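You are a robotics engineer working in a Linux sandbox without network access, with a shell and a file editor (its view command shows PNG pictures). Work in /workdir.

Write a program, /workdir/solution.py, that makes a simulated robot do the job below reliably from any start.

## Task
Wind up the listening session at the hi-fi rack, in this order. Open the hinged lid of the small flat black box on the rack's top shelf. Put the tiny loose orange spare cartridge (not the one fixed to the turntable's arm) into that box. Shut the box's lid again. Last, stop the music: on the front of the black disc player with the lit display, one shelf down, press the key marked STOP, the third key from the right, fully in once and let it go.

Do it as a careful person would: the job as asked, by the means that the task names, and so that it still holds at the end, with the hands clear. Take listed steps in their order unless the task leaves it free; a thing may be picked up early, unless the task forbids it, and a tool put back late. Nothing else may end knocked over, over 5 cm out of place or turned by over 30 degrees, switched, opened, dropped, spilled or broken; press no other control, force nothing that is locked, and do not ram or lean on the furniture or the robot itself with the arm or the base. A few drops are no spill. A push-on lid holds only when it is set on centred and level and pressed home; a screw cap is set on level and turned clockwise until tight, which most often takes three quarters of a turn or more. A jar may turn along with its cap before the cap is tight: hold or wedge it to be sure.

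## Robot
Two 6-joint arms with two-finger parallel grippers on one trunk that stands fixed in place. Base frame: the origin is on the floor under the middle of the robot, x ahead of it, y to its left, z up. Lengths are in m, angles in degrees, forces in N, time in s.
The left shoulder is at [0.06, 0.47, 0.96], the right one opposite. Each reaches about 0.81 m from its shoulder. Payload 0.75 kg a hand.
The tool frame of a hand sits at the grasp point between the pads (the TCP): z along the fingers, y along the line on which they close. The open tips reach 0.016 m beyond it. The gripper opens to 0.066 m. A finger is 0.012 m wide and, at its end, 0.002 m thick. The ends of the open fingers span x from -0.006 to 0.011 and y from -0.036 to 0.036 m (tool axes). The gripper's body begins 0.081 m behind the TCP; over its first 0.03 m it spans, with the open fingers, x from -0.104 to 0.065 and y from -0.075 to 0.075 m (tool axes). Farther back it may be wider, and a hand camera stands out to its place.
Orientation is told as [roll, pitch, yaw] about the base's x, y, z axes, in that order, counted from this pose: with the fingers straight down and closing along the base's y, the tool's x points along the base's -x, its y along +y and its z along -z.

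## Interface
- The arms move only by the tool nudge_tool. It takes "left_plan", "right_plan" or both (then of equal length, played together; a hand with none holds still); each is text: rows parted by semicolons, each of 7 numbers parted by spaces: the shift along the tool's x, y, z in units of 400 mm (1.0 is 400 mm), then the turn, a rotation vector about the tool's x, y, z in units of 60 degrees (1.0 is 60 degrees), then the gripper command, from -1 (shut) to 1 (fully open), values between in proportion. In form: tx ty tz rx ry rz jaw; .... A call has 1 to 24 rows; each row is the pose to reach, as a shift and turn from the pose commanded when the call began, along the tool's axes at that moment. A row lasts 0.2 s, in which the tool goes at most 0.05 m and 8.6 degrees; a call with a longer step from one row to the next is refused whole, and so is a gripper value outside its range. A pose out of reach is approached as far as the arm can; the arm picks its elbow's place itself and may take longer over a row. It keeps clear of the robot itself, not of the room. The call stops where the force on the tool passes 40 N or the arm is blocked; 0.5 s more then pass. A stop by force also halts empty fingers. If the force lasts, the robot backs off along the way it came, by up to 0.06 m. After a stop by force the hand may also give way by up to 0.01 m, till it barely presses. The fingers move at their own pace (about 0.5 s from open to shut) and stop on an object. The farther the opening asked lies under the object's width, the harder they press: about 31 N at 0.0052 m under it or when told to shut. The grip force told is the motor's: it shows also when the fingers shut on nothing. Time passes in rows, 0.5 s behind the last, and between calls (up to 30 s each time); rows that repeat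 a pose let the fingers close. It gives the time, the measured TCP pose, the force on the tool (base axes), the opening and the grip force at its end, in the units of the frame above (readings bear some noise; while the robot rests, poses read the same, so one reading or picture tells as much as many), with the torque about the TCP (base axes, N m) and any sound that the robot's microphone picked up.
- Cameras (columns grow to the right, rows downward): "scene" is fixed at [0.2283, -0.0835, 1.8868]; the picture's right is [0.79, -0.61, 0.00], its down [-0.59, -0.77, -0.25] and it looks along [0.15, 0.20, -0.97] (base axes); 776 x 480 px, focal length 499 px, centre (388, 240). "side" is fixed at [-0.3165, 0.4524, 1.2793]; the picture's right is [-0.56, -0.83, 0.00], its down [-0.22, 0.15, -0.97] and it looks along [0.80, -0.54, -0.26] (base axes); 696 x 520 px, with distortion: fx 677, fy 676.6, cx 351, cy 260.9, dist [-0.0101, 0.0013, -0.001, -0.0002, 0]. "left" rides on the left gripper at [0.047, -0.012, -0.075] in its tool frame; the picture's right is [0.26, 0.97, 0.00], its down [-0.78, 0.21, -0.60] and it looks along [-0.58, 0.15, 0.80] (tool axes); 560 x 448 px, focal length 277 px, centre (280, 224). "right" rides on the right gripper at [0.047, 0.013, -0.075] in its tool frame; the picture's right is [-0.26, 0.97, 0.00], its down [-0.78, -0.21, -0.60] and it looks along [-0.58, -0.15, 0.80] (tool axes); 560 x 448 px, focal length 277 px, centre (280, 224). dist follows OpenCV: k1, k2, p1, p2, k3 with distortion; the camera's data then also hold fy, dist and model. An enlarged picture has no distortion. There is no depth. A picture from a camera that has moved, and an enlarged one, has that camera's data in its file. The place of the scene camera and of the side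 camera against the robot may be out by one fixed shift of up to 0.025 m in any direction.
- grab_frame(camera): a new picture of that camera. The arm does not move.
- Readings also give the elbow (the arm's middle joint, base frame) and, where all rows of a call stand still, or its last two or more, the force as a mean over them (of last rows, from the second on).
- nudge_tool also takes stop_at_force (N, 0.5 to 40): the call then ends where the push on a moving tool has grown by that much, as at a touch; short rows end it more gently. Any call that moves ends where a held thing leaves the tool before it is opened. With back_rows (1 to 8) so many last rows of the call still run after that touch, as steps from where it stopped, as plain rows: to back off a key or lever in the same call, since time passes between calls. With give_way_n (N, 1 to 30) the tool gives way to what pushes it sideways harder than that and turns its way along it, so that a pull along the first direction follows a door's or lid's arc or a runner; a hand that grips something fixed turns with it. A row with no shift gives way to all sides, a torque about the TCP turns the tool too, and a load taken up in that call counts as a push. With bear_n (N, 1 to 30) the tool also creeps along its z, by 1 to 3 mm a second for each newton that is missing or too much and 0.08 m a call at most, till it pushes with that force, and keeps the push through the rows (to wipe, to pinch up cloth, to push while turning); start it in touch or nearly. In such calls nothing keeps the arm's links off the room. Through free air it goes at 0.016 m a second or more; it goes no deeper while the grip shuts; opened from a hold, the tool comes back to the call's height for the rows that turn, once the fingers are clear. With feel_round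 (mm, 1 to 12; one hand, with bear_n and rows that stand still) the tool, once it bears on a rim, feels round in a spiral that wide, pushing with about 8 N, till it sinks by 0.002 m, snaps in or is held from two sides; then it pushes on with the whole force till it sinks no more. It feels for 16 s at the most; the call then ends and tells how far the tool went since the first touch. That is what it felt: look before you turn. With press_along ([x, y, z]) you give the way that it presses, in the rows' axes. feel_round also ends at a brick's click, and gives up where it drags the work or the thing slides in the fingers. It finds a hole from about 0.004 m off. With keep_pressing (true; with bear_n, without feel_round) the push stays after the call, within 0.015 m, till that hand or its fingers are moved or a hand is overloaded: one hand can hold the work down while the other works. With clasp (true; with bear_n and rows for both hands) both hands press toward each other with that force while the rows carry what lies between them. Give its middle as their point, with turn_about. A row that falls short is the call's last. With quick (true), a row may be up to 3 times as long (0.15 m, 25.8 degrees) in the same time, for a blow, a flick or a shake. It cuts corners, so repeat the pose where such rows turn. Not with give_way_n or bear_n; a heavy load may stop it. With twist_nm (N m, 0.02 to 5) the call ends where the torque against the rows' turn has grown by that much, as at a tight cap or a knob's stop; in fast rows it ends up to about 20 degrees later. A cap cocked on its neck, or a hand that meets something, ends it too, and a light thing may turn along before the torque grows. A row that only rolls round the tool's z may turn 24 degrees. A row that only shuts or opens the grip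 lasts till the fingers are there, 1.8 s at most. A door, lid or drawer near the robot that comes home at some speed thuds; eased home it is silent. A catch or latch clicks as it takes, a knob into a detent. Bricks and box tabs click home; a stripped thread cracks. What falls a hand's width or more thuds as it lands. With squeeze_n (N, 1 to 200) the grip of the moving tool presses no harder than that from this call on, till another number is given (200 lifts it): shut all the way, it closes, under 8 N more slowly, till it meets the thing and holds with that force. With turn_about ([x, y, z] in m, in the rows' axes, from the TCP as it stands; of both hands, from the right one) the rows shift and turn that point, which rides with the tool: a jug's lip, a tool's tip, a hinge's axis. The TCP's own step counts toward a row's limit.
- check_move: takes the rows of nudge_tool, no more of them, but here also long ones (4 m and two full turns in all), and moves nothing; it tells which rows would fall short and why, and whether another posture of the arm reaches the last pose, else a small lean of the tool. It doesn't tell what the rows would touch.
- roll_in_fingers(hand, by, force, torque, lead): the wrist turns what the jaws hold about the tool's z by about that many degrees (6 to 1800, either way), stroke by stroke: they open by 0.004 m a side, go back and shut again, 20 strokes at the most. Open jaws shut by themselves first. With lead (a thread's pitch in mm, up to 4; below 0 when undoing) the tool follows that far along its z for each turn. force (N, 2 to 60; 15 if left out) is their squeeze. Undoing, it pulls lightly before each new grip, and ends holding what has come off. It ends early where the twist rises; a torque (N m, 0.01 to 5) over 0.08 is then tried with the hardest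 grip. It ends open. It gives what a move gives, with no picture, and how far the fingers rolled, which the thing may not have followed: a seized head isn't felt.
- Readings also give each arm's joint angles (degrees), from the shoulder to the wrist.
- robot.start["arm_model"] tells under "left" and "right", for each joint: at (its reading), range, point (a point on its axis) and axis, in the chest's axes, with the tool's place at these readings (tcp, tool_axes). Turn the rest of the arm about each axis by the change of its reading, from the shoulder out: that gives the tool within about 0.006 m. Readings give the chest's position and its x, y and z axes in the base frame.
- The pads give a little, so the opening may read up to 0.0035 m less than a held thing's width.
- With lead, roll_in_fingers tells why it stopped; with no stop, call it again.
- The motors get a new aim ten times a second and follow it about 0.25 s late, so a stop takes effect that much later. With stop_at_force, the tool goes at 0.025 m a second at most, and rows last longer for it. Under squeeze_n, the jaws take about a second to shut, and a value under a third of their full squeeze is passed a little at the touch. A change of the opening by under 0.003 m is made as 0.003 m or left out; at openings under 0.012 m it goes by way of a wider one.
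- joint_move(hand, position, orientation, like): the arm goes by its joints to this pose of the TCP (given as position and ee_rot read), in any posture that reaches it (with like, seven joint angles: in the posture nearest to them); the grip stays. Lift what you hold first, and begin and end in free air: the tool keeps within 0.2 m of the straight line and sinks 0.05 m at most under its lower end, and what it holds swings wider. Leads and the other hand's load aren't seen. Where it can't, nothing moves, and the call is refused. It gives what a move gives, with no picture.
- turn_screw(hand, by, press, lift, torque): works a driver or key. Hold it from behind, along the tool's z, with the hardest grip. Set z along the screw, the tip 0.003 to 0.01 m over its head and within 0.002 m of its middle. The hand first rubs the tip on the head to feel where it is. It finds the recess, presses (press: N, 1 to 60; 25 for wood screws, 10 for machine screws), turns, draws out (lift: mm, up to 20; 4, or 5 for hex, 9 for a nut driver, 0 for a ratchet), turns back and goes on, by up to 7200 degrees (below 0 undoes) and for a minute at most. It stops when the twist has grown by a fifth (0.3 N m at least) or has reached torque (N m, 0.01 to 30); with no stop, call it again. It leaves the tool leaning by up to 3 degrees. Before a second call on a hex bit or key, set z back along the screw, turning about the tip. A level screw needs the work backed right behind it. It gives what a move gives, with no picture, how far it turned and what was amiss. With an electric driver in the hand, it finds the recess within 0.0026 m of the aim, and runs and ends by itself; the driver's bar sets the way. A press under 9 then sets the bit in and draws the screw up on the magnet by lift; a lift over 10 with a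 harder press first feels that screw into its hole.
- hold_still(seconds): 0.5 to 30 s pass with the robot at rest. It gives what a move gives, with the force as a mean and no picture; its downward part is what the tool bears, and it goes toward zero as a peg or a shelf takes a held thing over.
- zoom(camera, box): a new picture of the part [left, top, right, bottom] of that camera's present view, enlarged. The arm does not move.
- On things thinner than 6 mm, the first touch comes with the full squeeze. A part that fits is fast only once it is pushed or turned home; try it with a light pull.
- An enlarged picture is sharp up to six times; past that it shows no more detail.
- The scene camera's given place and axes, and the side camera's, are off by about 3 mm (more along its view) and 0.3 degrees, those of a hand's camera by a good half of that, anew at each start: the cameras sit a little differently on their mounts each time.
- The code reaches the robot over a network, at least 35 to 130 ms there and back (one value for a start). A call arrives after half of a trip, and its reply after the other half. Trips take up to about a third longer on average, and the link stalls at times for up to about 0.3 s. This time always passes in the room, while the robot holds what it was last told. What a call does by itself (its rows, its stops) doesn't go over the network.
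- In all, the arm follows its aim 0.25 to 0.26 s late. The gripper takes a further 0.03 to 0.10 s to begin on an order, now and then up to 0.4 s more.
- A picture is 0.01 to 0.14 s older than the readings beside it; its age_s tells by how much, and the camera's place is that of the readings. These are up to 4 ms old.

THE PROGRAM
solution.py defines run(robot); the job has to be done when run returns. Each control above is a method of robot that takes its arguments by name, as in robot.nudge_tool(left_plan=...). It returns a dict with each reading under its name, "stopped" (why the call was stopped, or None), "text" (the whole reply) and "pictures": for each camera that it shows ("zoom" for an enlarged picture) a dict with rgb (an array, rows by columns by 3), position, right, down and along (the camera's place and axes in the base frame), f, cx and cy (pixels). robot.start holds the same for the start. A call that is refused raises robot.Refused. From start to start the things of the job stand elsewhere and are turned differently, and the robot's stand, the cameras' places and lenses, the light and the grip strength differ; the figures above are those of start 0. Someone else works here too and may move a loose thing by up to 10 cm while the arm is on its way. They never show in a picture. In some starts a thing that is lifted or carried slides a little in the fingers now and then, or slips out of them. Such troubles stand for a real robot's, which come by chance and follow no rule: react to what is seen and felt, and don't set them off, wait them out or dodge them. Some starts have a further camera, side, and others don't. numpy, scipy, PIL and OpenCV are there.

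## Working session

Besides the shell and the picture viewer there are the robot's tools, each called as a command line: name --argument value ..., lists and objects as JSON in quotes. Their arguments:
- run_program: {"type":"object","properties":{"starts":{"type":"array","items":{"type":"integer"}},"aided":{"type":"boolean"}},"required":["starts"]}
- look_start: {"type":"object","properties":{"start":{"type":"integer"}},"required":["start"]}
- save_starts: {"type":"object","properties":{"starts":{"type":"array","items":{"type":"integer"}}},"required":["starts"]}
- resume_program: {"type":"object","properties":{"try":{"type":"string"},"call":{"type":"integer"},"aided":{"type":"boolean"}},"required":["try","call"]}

Start 0 reads:
clock: 0.0
left_position: [0.3129, 0.2778, 1.1379]
left_ee_rot: [0.3, 0.5, -0.1]
left_ft_force: [0.0, -0.4, 0.8]
left_ft_torque: [0.05, 0.0, 0.02]
left_finger_gap: 0.0659
left_grip_force: 0.0
left_joint angles: [37.2, -5.9, 0.0, 81.8, 0.1, 104.6, 37.0]
left_elbow: [0.083, 0.453, 1.2652]
right_position: [0.3006, -0.4704, 1.1582]
right_ee_rot: [-0.1, 0.5, 0.2]
right_ft_force: [-0.3, 0.9, -0.4]
right_ft_torque: [0.01, -0.03, 0.01]
right_finger_gap: 0.0659
right_grip_force: 0.1
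right_joint angles: [0.0, -19.2, 0.0, 90.7, -0.1, 109.0, -0.2]
right_elbow: [0.018, -0.4698, 1.2629]
chest position: [0.0, -0.0001, 0.96]
chest axes: [[1.0, 0.0, 0.0], [0.0, 1.0, 0.0], [0.0, 0.0, 1.0]]
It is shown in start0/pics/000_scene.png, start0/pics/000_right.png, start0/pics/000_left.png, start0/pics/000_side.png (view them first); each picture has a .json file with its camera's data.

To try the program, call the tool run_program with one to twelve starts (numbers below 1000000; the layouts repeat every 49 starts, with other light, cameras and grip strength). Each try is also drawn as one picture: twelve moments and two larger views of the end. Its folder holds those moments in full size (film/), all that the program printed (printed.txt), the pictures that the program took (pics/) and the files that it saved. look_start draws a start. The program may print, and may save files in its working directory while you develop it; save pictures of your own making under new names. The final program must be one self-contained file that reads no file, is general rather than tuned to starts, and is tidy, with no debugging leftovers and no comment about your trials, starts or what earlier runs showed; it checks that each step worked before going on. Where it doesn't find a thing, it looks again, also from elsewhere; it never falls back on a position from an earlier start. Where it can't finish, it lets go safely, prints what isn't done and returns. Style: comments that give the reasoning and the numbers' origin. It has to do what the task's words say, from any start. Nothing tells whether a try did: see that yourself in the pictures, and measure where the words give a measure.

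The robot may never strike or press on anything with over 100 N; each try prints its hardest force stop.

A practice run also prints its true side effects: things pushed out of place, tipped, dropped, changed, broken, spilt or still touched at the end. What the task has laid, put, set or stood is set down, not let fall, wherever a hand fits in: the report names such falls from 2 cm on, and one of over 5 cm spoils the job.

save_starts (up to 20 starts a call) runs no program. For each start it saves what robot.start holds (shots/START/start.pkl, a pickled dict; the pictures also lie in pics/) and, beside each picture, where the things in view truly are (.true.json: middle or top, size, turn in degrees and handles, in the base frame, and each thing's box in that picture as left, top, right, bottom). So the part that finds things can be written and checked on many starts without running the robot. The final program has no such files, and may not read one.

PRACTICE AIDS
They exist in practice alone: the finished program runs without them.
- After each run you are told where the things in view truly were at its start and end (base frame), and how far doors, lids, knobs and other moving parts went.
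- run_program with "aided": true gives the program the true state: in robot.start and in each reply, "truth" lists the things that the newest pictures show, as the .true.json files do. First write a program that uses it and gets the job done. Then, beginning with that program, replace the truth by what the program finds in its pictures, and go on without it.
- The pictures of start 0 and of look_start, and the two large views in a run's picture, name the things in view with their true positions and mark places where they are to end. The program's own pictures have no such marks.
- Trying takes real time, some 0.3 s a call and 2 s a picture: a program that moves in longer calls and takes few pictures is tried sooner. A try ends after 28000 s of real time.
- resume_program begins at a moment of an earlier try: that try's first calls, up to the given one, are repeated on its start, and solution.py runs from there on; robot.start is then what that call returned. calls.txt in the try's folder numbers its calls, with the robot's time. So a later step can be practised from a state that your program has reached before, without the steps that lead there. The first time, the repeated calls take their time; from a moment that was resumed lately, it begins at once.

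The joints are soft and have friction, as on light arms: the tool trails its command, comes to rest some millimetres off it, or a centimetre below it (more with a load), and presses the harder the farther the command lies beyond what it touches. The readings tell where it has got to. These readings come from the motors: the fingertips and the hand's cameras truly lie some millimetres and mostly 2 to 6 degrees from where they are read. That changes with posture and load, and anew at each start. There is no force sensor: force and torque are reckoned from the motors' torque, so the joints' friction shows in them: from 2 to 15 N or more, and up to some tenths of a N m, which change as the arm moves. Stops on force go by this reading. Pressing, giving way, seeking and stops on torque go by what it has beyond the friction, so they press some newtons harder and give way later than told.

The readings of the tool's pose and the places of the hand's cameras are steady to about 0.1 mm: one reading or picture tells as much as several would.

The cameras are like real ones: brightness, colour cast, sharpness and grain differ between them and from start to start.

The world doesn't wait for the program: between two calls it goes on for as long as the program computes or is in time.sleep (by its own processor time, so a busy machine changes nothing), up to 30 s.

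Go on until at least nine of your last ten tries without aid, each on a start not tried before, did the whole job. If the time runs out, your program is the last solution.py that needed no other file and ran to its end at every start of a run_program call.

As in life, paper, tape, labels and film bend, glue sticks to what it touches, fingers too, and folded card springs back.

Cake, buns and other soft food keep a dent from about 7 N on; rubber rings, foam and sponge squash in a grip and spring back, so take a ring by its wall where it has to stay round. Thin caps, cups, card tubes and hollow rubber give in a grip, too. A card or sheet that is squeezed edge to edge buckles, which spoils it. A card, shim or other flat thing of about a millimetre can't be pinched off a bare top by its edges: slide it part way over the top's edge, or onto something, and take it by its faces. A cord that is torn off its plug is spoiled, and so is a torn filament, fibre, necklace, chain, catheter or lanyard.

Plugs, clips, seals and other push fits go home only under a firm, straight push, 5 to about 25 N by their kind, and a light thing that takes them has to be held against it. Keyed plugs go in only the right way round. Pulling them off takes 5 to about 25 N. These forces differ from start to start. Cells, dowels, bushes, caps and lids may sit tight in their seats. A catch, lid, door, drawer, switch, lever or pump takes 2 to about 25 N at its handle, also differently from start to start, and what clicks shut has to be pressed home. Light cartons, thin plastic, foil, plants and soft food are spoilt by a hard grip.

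```bash
cd /workdir; ls -laR . | head -50; for f in start0/pics/*.json; do echo $f; cat $f; echo; done; nproc; free -g; python3 -V; pip list 2>/dev/null
```

```text
.:
total 16
drwxr-xr-x  4 agent agent 4096 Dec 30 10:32 .
drwxr-xr-x 22 root  root  4096 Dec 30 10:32 ..
drwxr-xr-x  2 agent agent 4096 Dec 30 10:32 pics
drwxr-xr-x  3 agent agent 4096 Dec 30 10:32 start0

./pics:
total 8
drwxr-xr-x 2 agent agent 4096 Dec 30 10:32 .
drwxr-xr-x 4 agent agent 4096 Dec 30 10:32 ..

./start0:
total 12
drwxr-xr-x 3 agent agent 4096 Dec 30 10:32 .
drwxr-xr-x 4 agent agent 4096 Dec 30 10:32 ..
drwxr-xr-x 2 agent agent 4096 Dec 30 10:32 pics

./start0/pics:
total 1608
drwxr-xr-x 2 agent agent   4096 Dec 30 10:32 .
drwxr-xr-x 3 agent agent   4096 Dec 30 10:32 ..
-rw-r--r-- 1 agent agent    198 Jan  1  1970 000_left.json
-rw-r--r-- 1 agent agent 304561 Jan  1  1970 000_left.png
-rw-r--r-- 1 agent agent    199 Jan  1  1970 000_right.json
-rw-r--r-- 1 agent agent 298080 Jan  1  1970 000_right.png
-rw-r--r-- 1 agent agent    198 Jan  1  1970 000_scene.json
-rw-r--r-- 1 agent agent 542511 Jan  1  1970 000_scene.png
-rw-r--r-- 1 agent agent    275 Jan  1  1970 000_side.json
-rw-r--r-- 1 agent agent 470823 Jan  1  1970 000_side.png
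start0/pics/000_left.json
{"position": [0.2662, 0.2653, 1.2122], "right": [-0.2533, 0.9673, 0.0059], "down": [0.7803, 0.2008, 0.5923], "along": [0.5718, 0.1546, -0.8057], "f": 276.7, "cx": 280.0, "cy": 224.0, "age_s": 0.034}
start0/pics/000_right.json
{"position": [0.253, -0.458, 1.2336], "right": [0.2542, 0.9671, -0.0043], "down": [0.7804, -0.2024, 0.5916], "along": [0.5713, -0.1537, -0.8062], "f": 276.7, "cx": 280.0, "cy": 224.0, "age_s": 0.031}
start0/pics/000_scene.json
{"position": [0.2283, -0.0835, 1.8868], "right": [0.7927, -0.6096, 0.0], "down": [-0.5896, -0.7667, -0.2541], "along": [0.1549, 0.2014, -0.9672], "f": 499.1, "cx": 388.0, "cy": 240.0, "age_s": 0.04}
start0/pics/000_side.json
{"position": [-0.3165, 0.4524, 1.2793], "right": [-0.5615, -0.8275, 0.0], "down": [-0.216, 0.1465, -0.9653], "along": [0.7988, -0.542, -0.261], "f": 677.0, "cx": 351.0, "cy": 260.9, "fy": 676.6, "dist": [-0.0101, 0.0013, -0.001, -0.0002, 0], "model": "radial", "age_s": 0.02}
2
               total        used        free      shared  buff/cache   available
Mem:               3           0           3           0           0           3
Swap:              0           0           0
Python 3.13.15
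```

View /workdir/start0/pics/000_scene.png

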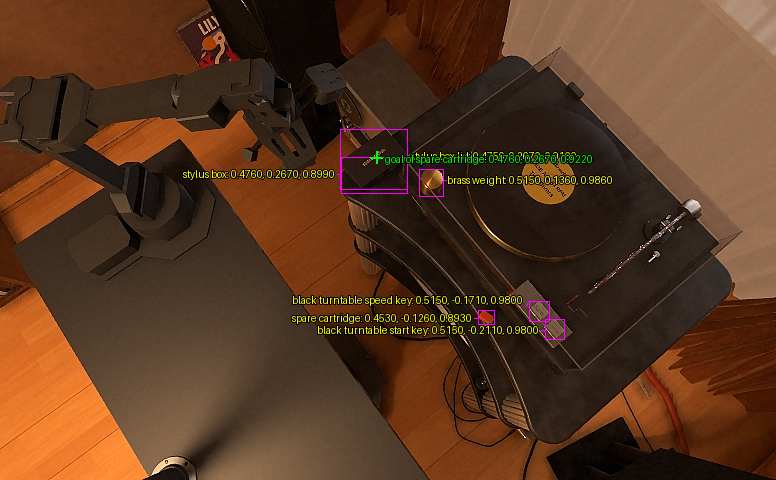

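View /workdir/start0/pics/000_side.png

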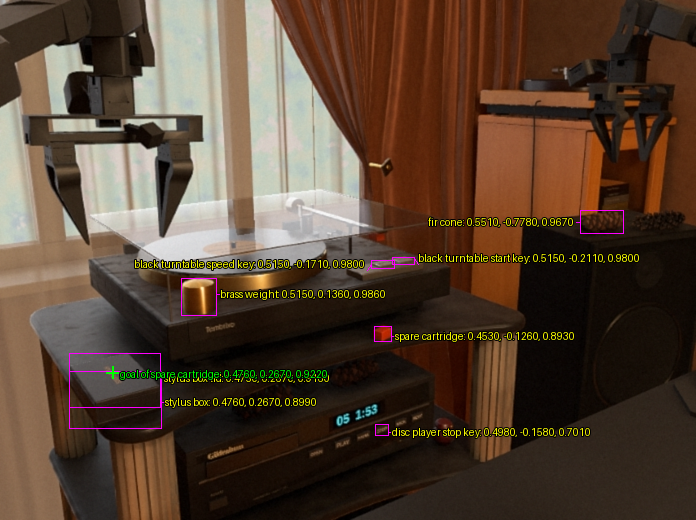

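View /workdir/start0/pics/000_left.png

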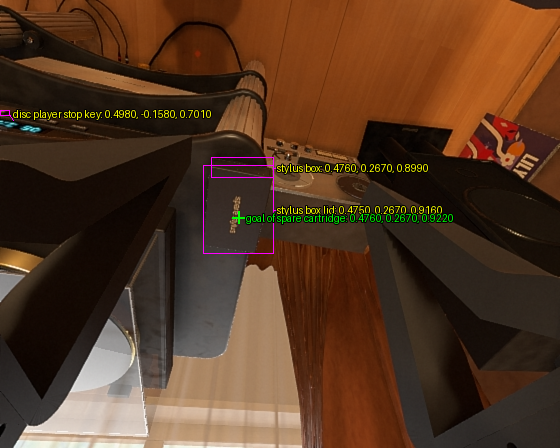

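View /workdir/start0/pics/000_right.png

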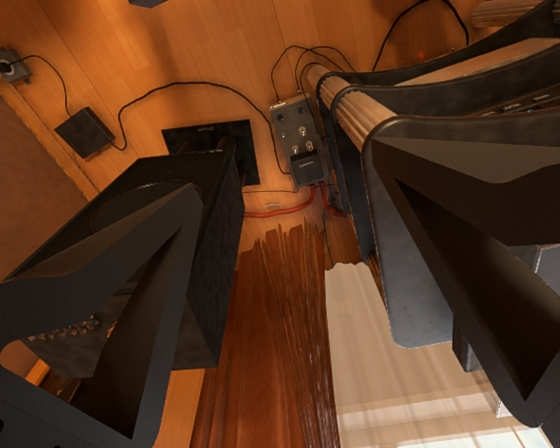

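save_starts --starts '[0,1,2,3,4,5,6,7,8,9,10,11,12,13,14,15,16,17,18,19]'

```text
shots/0: start.pkl, pics/000_scene.true.json, pics/000_right.true.json, pics/000_left.true.json, pics/000_side.true.json
shots/1: start.pkl, pics/000_scene.true.json, pics/000_right.true.json, pics/000_left.true.json, pics/000_side.true.json
shots/2: start.pkl, pics/000_scene.true.json, pics/000_right.true.json, pics/000_left.true.json, pics/000_side.true.json
shots/3: start.pkl, pics/000_scene.true.json, pics/000_right.true.json, pics/000_left.true.json, pics/000_side.true.json
shots/4: start.pkl, pics/000_scene.true.json, pics/000_right.true.json, pics/000_left.true.json, pics/000_side.true.json
shots/5: start.pkl, pics/000_scene.true.json, pics/000_right.true.json, pics/000_left.true.json, pics/000_side.true.json
shots/6: start.pkl, pics/000_scene.true.json, pics/000_right.true.json, pics/000_left.true.json, pics/000_side.true.json
shots/7: start.pkl, pics/000_scene.true.json, pics/000_right.true.json, pics/000_left.true.json, pics/000_side.true.json
shots/8: start.pkl, pics/000_scene.true.json, pics/000_right.true.json, pics/000_left.true.json, pics/000_side.true.json
shots/9: start.pkl, pics/000_scene.true.json, pics/000_right.true.json, pics/000_left.true.json, pics/000_side.true.json
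shots/10: start.pkl, pics/000_scene.true.json, pics/000_right.true.json, pics/000_left.true.json, pics/000_side.true.json
shots/11: start.pkl, pics/000_scene.true.json, pics/000_right.true.json, pics/000_left.true.json, pics/000_side.true.json
shots/12: start.pkl, pics/000_scene.true.json, pics/000_right.true.json, pics/000_left.true.json, pics/000_side.true.json
shots/13: start.pkl, pics/000_scene.true.json, pics/000_right.true.json, pics/000_left.true.json, pics/000_side.true.json
shots/14: start.pkl, pics/000_scene.true.json, pics/000_right.true.json, pics/000_left.true.json, pics/000_side.true.json
shots/15: start.pkl, pics/000_scene.true.json, pics/000_right.true.json, pics/000_left.true.json, pics/000_side.true.json
shots/16: start.pkl, pics/000_scene.true.json, pics/000_right.true.json, pics/000_left.true.json, pics/000_side.true.json
shots/17: start.pkl, pics/000_scene.true.json, pics/000_right.true.json, pics/000_left.true.json, pics/000_side.true.json
shots/18: start.pkl, pics/000_scene.true.json, pics/000_right.true.json, pics/000_left.true.json, pics/000_side.true.json
shots/19: start.pkl, pics/000_scene.true.json, pics/000_right.true.json, pics/000_left.true.json, pics/000_side.true.json
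```

```bash
cd /workdir; ls -R shots | head -40; python3 -c "import numpy, scipy, cv2, PIL; print(numpy.__version__, scipy.__version__, cv2.__version__, PIL.__version__)"; python3 -c "import matplotlib; print(matplotlib.__version__)"; python3 -c "import torch"; python3 -c "import sklearn"; which gcc g++ cc
```

```text
shots:
0
1
10
11
12
13
14
15
16
17
18
19
2
3
4
5
6
7
8
9

shots/0:
pics
start.pkl

shots/0/pics:
000_left.json
000_left.png
000_left.true.json
000_right.json
000_right.png
000_right.true.json
000_scene.json
000_scene.png
000_scene.true.json
000_side.json
000_side.png
000_side.true.json

2.3.5 1.16.1 4.12.0 12.3.0Traceback (most recent call last):
  File "<string>", line 1, in <module>
    import matplotlib; print(matplotlib.__version__)
    ^^^^^^^^^^^^^^^^^
ModuleNotFoundError: No module named 'matplotlib'
Traceback (most recent call last):
  File "<string>", line 1, in <module>
    import torch
ModuleNotFoundError: No module named 'torch'
Traceback (most recent call last):
  File "<string>", line 1, in <module>
    import sklearn
ModuleNotFoundError: No module named 'sklearn'
which: no gcc in (/usr/local/sbin:/usr/local/bin:/usr/sbin:/usr/bin:/sbin:/bin)
which: no g++ in (/usr/local/sbin:/usr/local/bin:/usr/sbin:/usr/bin:/sbin:/bin)
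which: no cc in (/usr/local/sbin:/usr/local/bin:/usr/sbin:/usr/bin:/sbin:/bin)
```

```bash
cd /workdir; cat shots/0/pics/000_scene.true.json; echo; cat shots/0/pics/000_side.true.json; echo; python3 -c "
import pickle
d=pickle.load(open('shots/0/start.pkl','rb'))
for k,v in d.items():
    if k=='pictures':
        for c,p in v.items(): print(c,{a:(b.shape if a=='rgb' else b) for a,b in p.items()})
    else: print(k,':',v)
"
```

```text
{"time_s": 0.0, "things": [{"name": "stylus box lid", "centre": [0.475, 0.267, 0.916], "handles": [[0.414, 0.267, 0.916]], "moves": "turns", "axis": [-0.01, 1.0, 0.0], "pivot": [0.536, 0.267, 0.912], "now": -0.0, "shut_open": [0.0, 105.0], "box": [340, 129, 407, 189]}, {"name": "spare cartridge", "centre": [0.453, -0.126, 0.893], "size": [0.016, 0.028, 0.015], "yaw": -163.0, "tilt": 0, "foot_top_z": [0.886, 0.901], "box": [478, 310, 494, 324]}, {"name": "stylus box", "centre": [0.476, 0.267, 0.899], "size": [0.074, 0.12, 0.026], "yaw": -90.0, "tilt": 0, "foot_top_z": [0.886, 0.912], "box": [341, 157, 407, 193]}, {"name": "disc player stop key", "centre": [0.498, -0.158, 0.701], "handles": [[0.496, -0.158, 0.701]], "moves": "slides", "axis": [1.0, 0.0, 0.0], "now": -0.0, "shut_open": [0.0, 0.002]}, {"name": "brass weight", "centre": [0.515, 0.136, 0.986], "size": [0.043, 0.043, 0.04], "yaw": -90.0, "tilt": 0, "foot_top_z": [0.966, 1.006], "box": [419, 169, 443, 196]}, {"name": "black turntable start key", "centre": [0.515, -0.211, 0.98], "handles": [[0.515, -0.211, 0.982]], "moves": "slides", "axis": [0.0, 0.0, -1.0], "now": -0.0, "shut_open": [0.0, 0.002], "box": [545, 319, 564, 339]}, {"name": "black turntable speed key", "centre": [0.515, -0.171, 0.98], "handles": [[0.515, -0.171, 0.982]], "moves": "slides", "axis": [0.0, 0.0, -1.0], "now":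 -0.0, "shut_open": [0.0, 0.002], "box": [529, 301, 549, 321]}, {"name": "fir cone", "centre": [0.551, -0.778, 0.967], "size": [0.115, 0.047, 0.047], "yaw": -96.0, "tilt": 0, "foot_top_z": [0.944, 0.991]}]}
{"time_s": 0.0, "things": [{"name": "stylus box lid", "centre": [0.475, 0.267, 0.916], "handles": [[0.414, 0.267, 0.916]], "moves": "turns", "axis": [-0.01, 1.0, 0.0], "pivot": [0.536, 0.267, 0.912], "now": -0.0, "shut_open": [0.0, 105.0], "box": [69, 353, 160, 407]}, {"name": "spare cartridge", "centre": [0.453, -0.126, 0.893], "size": [0.016, 0.028, 0.015], "yaw": -163.0, "tilt": 0, "foot_top_z": [0.886, 0.901], "box": [374, 326, 391, 341]}, {"name": "stylus box", "centre": [0.476, 0.267, 0.899], "size": [0.074, 0.12, 0.026], "yaw": -90.0, "tilt": 0, "foot_top_z": [0.886, 0.912], "box": [69, 371, 161, 428]}, {"name": "disc player stop key", "centre": [0.498, -0.158, 0.701], "handles": [[0.496, -0.158, 0.701]], "moves": "slides", "axis": [1.0, 0.0, 0.0], "now": -0.0, "shut_open": [0.0, 0.002], "box": [375, 424, 388, 435]}, {"name": "brass weight", "centre": [0.515, 0.136, 0.986], "size": [0.043, 0.043, 0.04], "yaw": -90.0, "tilt": 0, "foot_top_z": [0.966, 1.006], "box": [181, 278, 216, 315]}, {"name": "black turntable start key", "centre": [0.515, -0.211, 0.98], "handles": [[0.515, -0.211, 0.982]], "moves": "slides", "axis": [0.0, 0.0, -1.0], "now": -0.0, "shut_open": [0.0, 0.002], "box": [392, 257, 414, 264]}, {"name": "black turntable speed key", "centre": [0.515, -0.171, 0.98], "handles": [[0.515, -0.171, 0.982]], "moves": "slides", "axis": [0.0, 0.0, -1.0], "now": -0.0, "shut_open": [0.0, 0.002], "box": [371, 260, 394, 268]}, {"name": "fir cone", "centre": [0.551, -0.778, 0.967], "size": [0.115, 0.047, 0.047], "yaw": -96.0, "tilt": 0, "foot_top_z": [0.944, 0.991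], "box": [580, 210, 623, 233]}]}
stopped : None
text : clock: 0.0
left_position: [0.3129, 0.2778, 1.1379]
left_ee_rot: [0.3, 0.5, -0.1]
left_ft_force: [0.0, -0.4, 0.8]
left_ft_torque: [0.05, 0.0, 0.02]
left_finger_gap: 0.0659
left_grip_force: 0.0
left_joint angles: [37.2, -5.9, 0.0, 81.8, 0.1, 104.6, 37.0]
left_elbow: [0.083, 0.453, 1.2652]
right_position: [0.3006, -0.4704, 1.1582]
right_ee_rot: [-0.1, 0.5, 0.2]
right_ft_force: [-0.3, 0.9, -0.4]
right_ft_torque: [0.01, -0.03, 0.01]
right_finger_gap: 0.0659
right_grip_force: 0.1
right_joint angles: [0.0, -19.2, 0.0, 90.7, -0.1, 109.0, -0.2]
right_elbow: [0.018, -0.4698, 1.2629]
chest position: [0.0, -0.0001, 0.96]
chest axes: [[1.0, 0.0, 0.0], [0.0, 1.0, 0.0], [0.0, 0.0, 1.0]]
clock : 0.0
left_position : [0.3129, 0.2778, 1.1379]
left_ee_rot : [0.3, 0.5, -0.1]
left_ft_force : [0.0, -0.4, 0.8]
left_ft_torque : [0.05, 0.0, 0.02]
left_finger_gap : 0.0659
left_grip_force : 0.0
left_joint angles : [37.2, -5.9, 0.0, 81.8, 0.1, 104.6, 37.0]
left_elbow : [0.083, 0.453, 1.2652]
right_position : [0.3006, -0.4704, 1.1582]
right_ee_rot : [-0.1, 0.5, 0.2]
right_ft_force : [-0.3, 0.9, -0.4]
right_ft_torque : [0.01, -0.03, 0.01]
right_finger_gap : 0.0659
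right_grip_force : 0.1
right_joint angles : [0.0, -19.2, 0.0, 90.7, -0.1, 109.0, -0.2]
right_elbow : [0.018, -0.4698, 1.2629]
chest position : [0.0, -0.0001, 0.96]
chest axes : [[1.0, 0.0, 0.0], [0.0, 1.0, 0.0], [0.0, 0.0, 1.0]]
scene {'position': array([ 0.2283, -0.0835,  1.8868]), 'right': array([ 0.7927, -0.6096,  0.    ]), 'down': array([-0.5896, -0.7667, -0.2541]), 'along': array([ 0.1549,  0.2014, -0.9672]), 'f': 499.1, 'cx': 388.0, 'cy': 240.0, 'age_s': 0.04, 'rgb': (480, 776, 3)}
right {'position': array([ 0.253 , -0.458 ,  1.2336]), 'right': array([ 0.2542,  0.9671, -0.0043]), 'down': array([ 0.7804, -0.2024,  0.5916]), 'along': array([ 0.5713, -0.1537, -0.8062]), 'f': 276.7, 'cx': 280.0, 'cy': 224.0, 'age_s': 0.031, 'rgb': (448, 560, 3)}
left {'position': array([0.2662, 0.2653, 1.2122]), 'right': array([-0.2533,  0.9673,  0.0059]), 'down': array([0.7803, 0.2008, 0.5923]), 'along': array([ 0.5718,  0.1546, -0.8057]), 'f': 276.7, 'cx': 280.0, 'cy': 224.0, 'age_s': 0.034, 'rgb': (448, 560, 3)}
side {'position': array([-0.3165,  0.4524,  1.2793]), 'right': array([-0.5615, -0.8275,  0.    ]), 'down': array([-0.216 ,  0.1465, -0.9653]), 'along': array([ 0.7988, -0.542 , -0.261 ]), 'f': 677.0, 'cx': 351.0, 'cy': 260.9, 'fy': 676.6, 'dist': array([-0.0101,  0.0013, -0.001 , -0.0002,  0.    ]), 'model': 'radial', 'age_s': 0.02, 'rgb': (520, 696, 3)}
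arm_model : {'left': {'at': [37.16, -5.88, 0.0, 81.78, 0.1, 104.65, 37.03], 'range': [[-175.0, 175.0], [-104.0, 70.0], [0.0, 0.0], [2.0, 178.0], [-175.0, 175.0], [-105.0, 126.0], [-175.0, 175.0]], 'point': [[0.06, 0.47, -0.048], [0.06, 0.47, 0.0], [0.06, 0.47, 0.0], [0.0827, 0.4528, 0.3045], [0.2373, 0.3356, 0.3532], [0.3146, 0.277, 0.3776], [0.3137, 0.2775, 0.2729]], 'axis': [[0.0, 0.0, -1.0], [0.604, 0.797, 0.0], [0.0, 0.0, 0.0], [0.604, 0.797, 0.0], [-0.773, 0.5858, -0.2436], [0.6043, 0.7967, -0.0017], [0.0087, -0.0044, 1.0]], 'slides': [False, False, False, False, False, False, False], 'tcp': [0.313, 0.2779, 0.1779], 'tool_axes': [[-1.0, 0.0018, 0.0079], [0.0018, 1.0, 0.0044], [-0.0079, 0.0044, -1.0]]}, 'right': {'at': [0.02, -19.19, 0.0, 90.73, -0.15, 108.96, -0.25], 'range': [[-175.0, 175.0], [-104.0, 70.0], [0.0, 0.0], [2.0, 178.0], [-175.0, 175.0], [-105.0, 126.0], [-175.0, 175.0]], 'point': [[0.06, -0.47, -0.0481], [0.06, -0.47, 0.0], [0.06, -0.47, 0.0], [0.0176, -0.47, 0.3029], [0.2073, -0.47, 0.3662], [0.3022, -0.4699, 0.3979], [0.3013, -0.4702, 0.2932]], 'axis': [[0.0, 0.0, 1.0], [-0.0003, 1.0, 0.0], [0.0, 0.0, 0.0], [-0.0003, 1.0, 0.0], [0.9486, 0.0003, 0.3166], [0.0005, 1.0, -0.0025], [-0.0088, -0.0025, -1.0]], 'slides': [False, False, False, False, False, False, False], 'tcp': [0.3005, -0.4704, 0.1982], 'tool_axes': [[-1.0, -0.003, 0.008], [-0.003, 1.0, -0.0024], [-0.008, -0.0025, -1.0]]}}
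```

save_starts --starts '[20,21,22,23,24,25,26,27,28,29]'

```text
shots/20: start.pkl, pics/000_scene.true.json, pics/000_right.true.json, pics/000_left.true.json, pics/000_side.true.json
shots/21: start.pkl, pics/000_scene.true.json, pics/000_right.true.json, pics/000_left.true.json, pics/000_side.true.json
shots/22: start.pkl, pics/000_scene.true.json, pics/000_right.true.json, pics/000_left.true.json, pics/000_side.true.json
shots/23: start.pkl, pics/000_scene.true.json, pics/000_right.true.json, pics/000_left.true.json, pics/000_side.true.json
shots/24: start.pkl, pics/000_scene.true.json, pics/000_right.true.json, pics/000_left.true.json, pics/000_side.true.json
shots/25: start.pkl, pics/000_scene.true.json, pics/000_right.true.json, pics/000_left.true.json, pics/000_side.true.json
shots/26: start.pkl, pics/000_scene.true.json, pics/000_right.true.json, pics/000_left.true.json, pics/000_side.true.json
shots/27: start.pkl, pics/000_scene.true.json, pics/000_right.true.json, pics/000_left.true.json, pics/000_side.true.json
shots/28: start.pkl, pics/000_scene.true.json, pics/000_right.true.json, pics/000_left.true.json, pics/000_side.true.json
shots/29: start.pkl, pics/000_scene.true.json, pics/000_right.true.json, pics/000_left.true.json, pics/000_side.true.json
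```

```bash
cd /workdir; cat > lib_dev.py <<'EOF'
import json, pickle, glob, numpy as np
def truth(s):
    T={}
    for f in glob.glob(f'/workdir/shots/{s}/pics/*.true.json'):
        for t in json.load(open(f))['things']:
            T.setdefault(t['name'],t)
    return T
def start(s): return pickle.load(open(f'/workdir/shots/{s}/start.pkl','rb'))
EOF
python3 -c "
from lib_dev import *
for s in range(30):
    T=truth(s); d=start(s)
    b=T['stylus box']; l=T['stylus box lid']; c=T['spare cartridge']; k=T.get('disc player stop key',{})
    print(s,'box',b['centre'],b['size'],b['yaw'],'lid h',l['handles'],l['pivot'],l['shut_open'],'| cart',c['centre'],c['size'],c['yaw'],'| key',k.get('handles'),k.get('axis'))
print()
for s in range(30):
    T=truth(s); d=start(s)
    print(s,list(d['pictures']),d['pictures']['scene']['position'],d['pictures']['scene']['f'],d['pictures']['scene']['rgb'].shape,d['left_position'],d['right_position'],d['chest position'],[ (k,T[k]['centre']) for k in T if k in('brass weight',)], len(T))
"
```

```text
0 box [0.476, 0.267, 0.899] [0.074, 0.12, 0.026] -90.0 lid h [[0.414, 0.267, 0.916]] [0.536, 0.267, 0.912] [0.0, 105.0] | cart [0.453, -0.126, 0.893] [0.016, 0.028, 0.015] -163.0 | key [[0.496, -0.158, 0.701]] [1.0, 0.0, 0.0]
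1 box [0.538, 0.215, 0.899] [0.074, 0.12, 0.026] -85.0 lid h [[0.476, 0.21, 0.916]] [0.598, 0.22, 0.912] [0.0, 105.0] | cart [0.449, -0.179, 0.893] [0.016, 0.028, 0.015] 110.0 | key [[0.496, -0.208, 0.701]] [1.0, 0.0, 0.0]
2 box [0.391, 0.167, 0.899] [0.074, 0.12, 0.026] 85.0 lid h [[0.453, 0.161, 0.916]] [0.331, 0.172, 0.912] [0.0, 105.0] | cart [0.357, -0.18, 0.893] [0.016, 0.028, 0.015] -90.0 | key [[0.396, -0.258, 0.701]] [1.0, 0.0, 0.0]
3 box [0.48, 0.295, 0.899] [0.074, 0.12, 0.026] -90.0 lid h [[0.418, 0.295, 0.916]] [0.54, 0.295, 0.912] [0.0, 105.0] | cart [0.452, -0.075, 0.893] [0.016, 0.028, 0.015] 14.0 | key [[0.496, -0.108, 0.701]] [1.0, 0.0, 0.0]
4 box [0.48, 0.195, 0.899] [0.074, 0.12, 0.026] -90.0 lid h [[0.418, 0.195, 0.916]] [0.54, 0.195, 0.912] [0.0, 105.0] | cart [0.452, -0.159, 0.893] [0.016, 0.028, 0.015] -14.0 | key [[0.496, -0.208, 0.701]] [1.0, 0.0, 0.0]
5 box [0.389, 0.315, 0.899] [0.074, 0.12, 0.026] -83.0 lid h [[0.327, 0.308, 0.916]] [0.449, 0.322, 0.912] [0.0, 105.0] | cart [0.307, -0.03, 0.893] [0.016, 0.028, 0.015] -90.0 | key [[0.346, -0.108, 0.701]] [1.0, 0.0, 0.0]
6 box [0.502, 0.306, 0.899] [0.074, 0.12, 0.026] -77.0 lid h [[0.442, 0.292, 0.916]] [0.56, 0.32, 0.912] [0.0, 105.0] | cart [0.503, -0.066, 0.893] [0.016, 0.028, 0.015] 1.0 | key [[0.546, -0.108, 0.701]] [1.0, 0.0, 0.0]
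7 box [0.411, 0.159, 0.899] [0.074, 0.12, 0.026] -103.0 lid h [[0.351, 0.173, 0.916]] [0.469, 0.145, 0.912] [0.0, 105.0] | cart [0.357, -0.18, 0.893] [0.016, 0.028, 0.015] -90.0 | key [[0.396, -0.258, 0.701]] [1.0, 0.0, 0.0]
8 box [0.48, 0.245, 0.899] [0.074, 0.12, 0.026] -90.0 lid h [[0.418, 0.245, 0.916]] [0.54, 0.245, 0.912] [0.0, 105.0] | cart [0.453, -0.16, 0.893] [0.016, 0.028, 0.015] -21.0 | key [[0.496, -0.158, 0.701]] [1.0, 0.0, 0.0]
9 box [0.445, 0.219, 0.899] [0.074, 0.12, 0.026] 94.0 lid h [[0.507, 0.223, 0.916]] [0.385, 0.215, 0.912] [0.0, 105.0] | cart [0.407, -0.13, 0.893] [0.016, 0.028, 0.015] -90.0 | key [[0.446, -0.208, 0.701]] [1.0, 0.0, 0.0]
10 box [0.48, 0.245, 0.899] [0.074, 0.12, 0.026] -90.0 lid h [[0.418, 0.245, 0.916]] [0.54, 0.245, 0.912] [0.0, 105.0] | cart [0.454, -0.095, 0.893] [0.016, 0.028, 0.015] 169.0 | key [[0.496, -0.158, 0.701]] [1.0, 0.0, 0.0]
11 box [0.547, 0.251, 0.899] [0.074, 0.12, 0.026] -96.0 lid h [[0.485, 0.258, 0.916]] [0.607, 0.244, 0.912] [0.0, 105.0] | cart [0.454, -0.118, 0.893] [0.016, 0.028, 0.015] -174.0 | key [[0.496, -0.158, 0.701]] [1.0, 0.0, 0.0]
12 box [0.502, 0.258, 0.899] [0.074, 0.12, 0.026] -86.0 lid h [[0.44, 0.254, 0.916]] [0.562, 0.262, 0.912] [0.0, 105.0] | cart [0.451, -0.172, 0.893] [0.016, 0.028, 0.015] 161.0 | key [[0.496, -0.158, 0.701]] [1.0, 0.0, 0.0]
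13 box [0.43, 0.195, 0.899] [0.074, 0.12, 0.026] -90.0 lid h [[0.368, 0.195, 0.916]] [0.49, 0.195, 0.912] [0.0, 105.0] | cart [0.402, -0.083, 0.893] [0.016, 0.028, 0.015] -7.0 | key [[0.446, -0.208, 0.701]] [1.0, 0.0, 0.0]
14 box [0.491, 0.259, 0.899] [0.074, 0.12, 0.026] -97.0 lid h [[0.43, 0.267, 0.916]] [0.551, 0.251, 0.912] [0.0, 105.0] | cart [0.457, -0.08, 0.893] [0.016, 0.028, 0.015] -90.0 | key [[0.496, -0.158, 0.701]] [1.0, 0.0, 0.0]
15 box [0.493, 0.304, 0.899] [0.074, 0.12, 0.026] -85.0 lid h [[0.431, 0.298, 0.916]] [0.553, 0.31, 0.912] [0.0, 105.0] | cart [0.451, 0.069, 0.893] [0.016, 0.028, 0.015] 94.0 | key [[0.496, -0.108, 0.701]] [1.0, 0.0, 0.0]
16 box [0.53, 0.295, 0.899] [0.074, 0.12, 0.026] -90.0 lid h [[0.468, 0.295, 0.916]] [0.59, 0.295, 0.912] [0.0, 105.0] | cart [0.501, 0.048, 0.893] [0.016, 0.028, 0.015] 1.0 | key [[0.546, -0.108, 0.701]] [1.0, 0.0, 0.0]
17 box [0.511, 0.306, 0.899] [0.074, 0.12, 0.026] -96.0 lid h [[0.449, 0.312, 0.916]] [0.571, 0.3, 0.912] [0.0, 105.0] | cart [0.452, 0.004, 0.893] [0.016, 0.028, 0.015] -175.0 | key [[0.496, -0.108, 0.701]] [1.0, 0.0, 0.0]
18 box [0.33, 0.195, 0.899] [0.074, 0.12, 0.026] -90.0 lid h [[0.268, 0.195, 0.916]] [0.39, 0.195, 0.912] [0.0, 105.0] | cart [0.304, -0.178, 0.893] [0.016, 0.028, 0.015] -159.0 | key [[0.346, -0.208, 0.701]] [1.0, 0.0, 0.0]
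19 box [0.43, 0.245, 0.899] [0.074, 0.12, 0.026] -90.0 lid h [[0.368, 0.245, 0.916]] [0.49, 0.245, 0.912] [0.0, 105.0] | cart [0.402, -0.073, 0.893] [0.016, 0.028, 0.015] 176.0 | key [[0.446, -0.158, 0.701]] [1.0, 0.0, 0.0]
20 box [0.431, 0.35, 0.899] [0.074, 0.12, 0.026] 83.0 lid h [[0.493, 0.343, 0.916]] [0.371, 0.357, 0.912] [0.0, 105.0] | cart [0.354, -0.031, 0.893] [0.016, 0.028, 0.015] -168.0 | key [[0.396, -0.058, 0.701]] [1.0, 0.0, 0.0]
21 box [0.33, 0.195, 0.899] [0.074, 0.12, 0.026] -90.0 lid h [[0.268, 0.195, 0.916]] [0.39, 0.195, 0.912] [0.0, 105.0] | cart [0.304, -0.172, 0.893] [0.016, 0.028, 0.015] -166.0 | key None None
22 box [0.568, 0.263, 0.899] [0.074, 0.12, 0.026] 98.0 lid h [[0.629, 0.272, 0.916]] [0.509, 0.255, 0.912] [0.0, 105.0] | cart [0.506, 0.036, 0.893] [0.016, 0.028, 0.015] -5.0 | key [[0.546, -0.158, 0.701]] [1.0, 0.0, 0.0]
23 box [0.422, 0.202, 0.899] [0.074, 0.12, 0.026] 96.0 lid h [[0.484, 0.209, 0.916]] [0.362, 0.195, 0.912] [0.0, 105.0] | cart [0.407, -0.13, 0.893] [0.016, 0.028, 0.015] -90.0 | key [[0.446, -0.208, 0.701]] [1.0, 0.0, 0.0]
24 box [0.43, 0.095, 0.899] [0.074, 0.12, 0.026] -90.0 lid h [[0.368, 0.095, 0.916]] [0.49, 0.095, 0.912] [0.0, 105.0] | cart [0.406, -0.305, 0.893] [0.016, 0.028, 0.015] -2.0 | key [[0.446, -0.308, 0.701]] [1.0, 0.0, 0.0]
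25 box [0.53, 0.195, 0.899] [0.074, 0.12, 0.026] -90.0 lid h [[0.468, 0.195, 0.916]] [0.59, 0.195, 0.912] [0.0, 105.0] | cart [0.504, -0.124, 0.893] [0.016, 0.028, 0.015] 179.0 | key [[0.546, -0.208, 0.701]] [1.0, 0.0, 0.0]
26 box [0.43, 0.295, 0.899] [0.074, 0.12, 0.026] -90.0 lid h [[0.368, 0.295, 0.916]] [0.49, 0.295, 0.912] [0.0, 105.0] | cart [0.403, -0.116, 0.893] [0.016, 0.028, 0.015] 164.0 | key [[0.446, -0.108, 0.701]] [1.0, 0.0, 0.0]
27 box [0.532, 0.257, 0.899] [0.074, 0.12, 0.026] 101.0 lid h [[0.593, 0.269, 0.916]] [0.473, 0.246, 0.912] [0.0, 105.0] | cart [0.507, -0.08, 0.893] [0.016, 0.028, 0.015] -90.0 | key [[0.546, -0.158, 0.701]] [1.0, 0.0, 0.0]
28 box [0.47, 0.201, 0.899] [0.074, 0.12, 0.026] -91.0 lid h [[0.408, 0.202, 0.916]] [0.53, 0.2, 0.912] [0.0, 105.0] | cart [0.457, -0.13, 0.893] [0.016, 0.028, 0.015] -90.0 | key [[0.496, -0.208, 0.701]] [1.0, 0.0, 0.0]
29 box [0.53, 0.195, 0.899] [0.074, 0.12, 0.026] -90.0 lid h [[0.468, 0.195, 0.916]] [0.59, 0.195, 0.912] [0.0, 105.0] | cart [0.5, -0.23, 0.893] [0.016, 0.028, 0.015] -12.0 | key [[0.546, -0.208, 0.701]] [1.0, 0.0, 0.0]

0 ['scene', 'right', 'left', 'side'] [ 0.2283 -0.0835  1.8868] 499.1 (480, 776, 3) [0.3129, 0.2778, 1.1379] [0.3006, -0.4704, 1.1582] [0.0, -0.0001, 0.96] [('brass weight', [0.515, 0.136, 0.986])] 8
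1 ['scene', 'right', 'left', 'side'] [ 0.1439 -0.1941  1.7408] 413.6 (480, 776, 3) [0.3064, 0.179, 1.137] [0.2745, -0.0943, 1.1364] [0.0002, 0.0001, 0.9599] [('brass weight', [0.515, 0.086, 0.986])] 10
2 ['scene', 'right', 'left', 'side'] [ 0.1643 -0.2262  1.7741] 542.5 (480, 776, 3) [0.3103, 0.1714, 1.1367] [0.2817, -0.0705, 1.1363] [0.0001, -0.0, 0.9598] [('brass weight', [0.415, 0.036, 0.986])] 11
3 ['scene', 'right', 'left', 'side'] [ 0.0095 -0.1387  1.8323] 632.0 (480, 776, 3) [0.2686, 0.2316, 1.1689] [0.3003, -0.4705, 1.158] [-0.0, -0.0001, 0.9599] [('brass weight', [0.515, 0.186, 0.986])] 8
4 ['scene', 'right', 'left', 'side'] [ 0.1838 -0.1209  1.7736] 459.3 (480, 776, 3) [0.2981, 0.1915, 1.1376] [0.2735, -0.0969, 1.1359] [0.0, 0.0001, 0.9599] [('brass weight', [0.515, 0.086, 0.986])] 10
5 ['scene', 'right', 'left', 'side'] [0.0821 0.0345 1.8814] 513.7 (480, 776, 3) [0.3179, 0.3952, 1.1385] [0.3006, -0.4695, 1.1584] [-0.0, 0.0, 0.96] [('brass weight', [0.365, 0.186, 0.986])] 11
6 ['scene', 'right', 'left', 'side'] [ 0.0267 -0.141   1.8319] 620.6 (480, 776, 3) [0.3092, 0.2828, 1.138] [0.3002, -0.4698, 1.1582] [-0.0001, -0.0, 0.9601] [('brass weight', [0.565, 0.186, 0.986])] 7
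7 ['scene', 'right', 'left', 'side'] [ 0.1577 -0.2808  1.7517] 509.9 (480, 776, 3) [0.296, 0.1951, 1.1373] [0.2765, -0.0874, 1.1368] [0.0, 0.0, 0.9599] [('brass weight', [0.415, 0.036, 0.986])] 13
8 ['scene', 'right', 'left', 'side'] [ 0.0954 -0.1355  2.1109] 659.4 (480, 776, 3) [0.2953, 0.1968, 1.1371] [0.2861, -0.0544, 1.1354] [0.0002, 0.0001, 0.9601] [('brass weight', [0.515, 0.136, 0.986])] 11
9 ['scene', 'right', 'left', 'side'] [ 0.2424 -0.1977  1.766 ] 527.9 (480, 776, 3) [0.2891, 0.2063, 1.1725] [0.2815, -0.0712, 1.1354] [-0.0001, -0.0, 0.9601] [('brass weight', [0.465, 0.086, 0.986])] 12
10 ['scene', 'right', 'left', 'side'] [ 0.2756 -0.0194  1.8813] 519.8 (480, 776, 3) [0.2875, 0.2072, 1.1375] [0.3006, -0.4704, 1.1585] [0.0001, 0.0, 0.9598] [('brass weight', [0.515, 0.136, 0.986])] 8
11 ['scene', 'right', 'left', 'side'] [0.2365 0.0168 2.0294] 659.4 (480, 776, 3) [0.2076, 0.6945, 1.1284] [0.3005, -0.4703, 1.1589] [-0.0001, -0.0, 0.96] [] 7
12 ['scene', 'right', 'left', 'side'] [0.4088 0.4815 2.0733] 659.4 (480, 776, 3) [0.2767, 0.221, 1.1674] [0.2825, -0.0663, 1.1359] [0.0002, 0.0001, 0.9599] [('brass weight', [0.515, 0.136, 0.986])] 12
13 ['scene', 'right', 'left', 'side'] [ 0.263  -0.0945  1.795 ] 577.5 (480, 776, 3) [0.2932, 0.1991, 1.1364] [0.2835, -0.064, 1.1362] [0.0, -0.0002, 0.9602] [('brass weight', [0.465, 0.086, 0.986])] 12
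14 ['scene', 'right', 'left', 'side'] [ 0.0265 -0.064   1.8176] 594.3 (480, 776, 3) [0.2997, 0.2919, 1.1742] [0.3004, -0.47, 1.1584] [0.0, -0.0, 0.9598] [('brass weight', [0.515, 0.136, 0.986])] 8
15 ['scene', 'right', 'left', 'side'] [0.3157 0.1347 1.8842] 640.1 (480, 776, 3) [0.3024, 0.2898, 1.1383] [0.3005, -0.4703, 1.1581] [-0.0001, 0.0, 0.9599] [('brass weight', [0.515, 0.186, 0.986])] 8
16 ['scene', 'right', 'left', 'side'] [0.0977 0.0299 1.8453] 552.7 (480, 776, 3) [0.3067, 0.2858, 1.1614] [0.3001, -0.47, 1.1582] [0.0, 0.0001, 0.96] [('brass weight', [0.565, 0.186, 0.986])] 7
17 ['scene', 'right', 'left', 'side'] [ 0.1095 -0.1822  1.8504] 556.9 (480, 776, 3) [0.3177, 0.2724, 1.1377] [0.3006, -0.4706, 1.1581] [-0.0001, -0.0001, 0.96] [('brass weight', [0.515, 0.186, 0.986])] 8
18 ['scene', 'right', 'left', 'side'] [ 0.0418 -0.0572  1.7816] 517.8 (480, 776, 3) [0.2985, 0.1918, 1.1372] [0.2823, -0.0679, 1.1362] [-0.0, -0.0, 0.96] [('brass weight', [0.365, 0.086, 0.986])] 15
19 ['scene', 'right', 'left', 'side'] [ 0.0919 -0.1622  1.8581] 625.3 (480, 776, 3) [0.311, 0.2801, 1.1379] [0.3005, -0.4701, 1.1579] [-0.0001, -0.0002, 0.9598] [('brass weight', [0.465, 0.136, 0.986])] 8
20 ['scene', 'right', 'left', 'side'] [-0.0503 -0.0928  1.8403] 579.5 (480, 776, 3) [0.301, 0.3626, 1.1385] [0.3004, -0.4699, 1.1584] [0.0002, -0.0, 0.9599] [('brass weight', [0.415, 0.236, 0.986])] 10
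21 ['scene', 'right', 'left', 'side'] [ 0.0425 -0.202   1.8512] 564.9 (480, 776, 3) [0.2883, 0.2059, 1.1377] [0.3006, -0.4697, 1.1585] [0.0, -0.0, 0.9601] [('brass weight', [0.365, 0.086, 0.986])] 14
22 ['scene', 'right', 'left', 'side'] [-0.099   0.1703  2.3024] 659.4 (480, 776, 3) [0.2003, 0.6991, 1.1287] [0.3006, -0.47, 1.1584] [0.0002, 0.0001, 0.9603] [] 6
23 ['scene', 'right', 'left', 'side'] [ 0.1975 -0.0406  1.7887] 493.6 (480, 776, 3) [0.291, 0.2028, 1.1369] [0.28, -0.077, 1.1363] [-0.0001, -0.0002, 0.9599] [('brass weight', [0.465, 0.086, 0.986])] 11
24 ['scene', 'right', 'left', 'side'] [ 0.2581 -0.1983  1.7964] 550.2 (480, 776, 3) [0.2827, 0.068, 1.1362] [0.261, -0.1269, 1.1371] [0.0001, 0.0, 0.9601] [('brass weight', [0.465, -0.014, 0.986])] 12
25 ['scene', 'right', 'left', 'side'] [0.0834 0.1925 1.9016] 659.4 (480, 776, 3) [0.2281, 0.6795, 1.1303] [0.2792, -0.0796, 1.1363] [-0.0, 0.0001, 0.9598] [('brass weight', [0.565, 0.086, 0.986])] 8
26 ['scene', 'right', 'left', 'side'] [ 0.222  -0.1969  1.893 ] 520.6 (480, 776, 3) [0.3337, 0.2959, 1.1372] [0.3009, -0.4698, 1.158] [0.0, 0.0001, 0.9601] [('brass weight', [0.465, 0.186, 0.986])] 11
27 ['scene', 'right', 'left', 'side'] [0.12   0.3192 1.9825] 659.4 (480, 776, 3) [0.2068, 0.6955, 1.1317] [0.3006, -0.4703, 1.1589] [-0.0001, -0.0001, 0.96] [] 6
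28 ['scene', 'right', 'left', 'side'] [ 0.3213 -0.023   1.8678] 600.6 (480, 776, 3) [0.2796, 0.218, 1.1376] [0.3006, -0.4699, 1.1583] [-0.0002, 0.0, 0.96] [('brass weight', [0.515, 0.086, 0.986])] 7
29 ['scene', 'right', 'left', 'side'] [ 0.2923 -0.2364  1.7607] 441.4 (480, 776, 3) [0.3035, 0.1832, 1.1368] [0.2808, -0.0742, 1.1359] [0.0001, -0.0, 0.9601] [('brass weight', [0.565, 0.086, 0.986])] 7
```

```bash
cd /workdir; python3 -c "
from lib_dev import *
import cv2
def mont(ims,n,w):
    ims=[cv2.resize(i,(w,int(w*0.66)),interpolation=cv2.INTER_AREA) for i in ims]
    while len(ims)%n: ims.append(ims[0]*0)
    return np.vstack([np.hstack(ims[i:i+n]) for i in range(0,len(ims),n)])
cv2.imwrite('pics/m_scene.png',mont([start(s)['pictures']['scene']['rgb'][...,::-1] for s in range(12)],3,640))
cv2.imwrite('pics/m_side.png',mont([start(s)['pictures']['side']['rgb'][...,::-1] for s in range(12) if 'side' in start(s)['pictures']],3,640))
"
```

```text
(no output)
```

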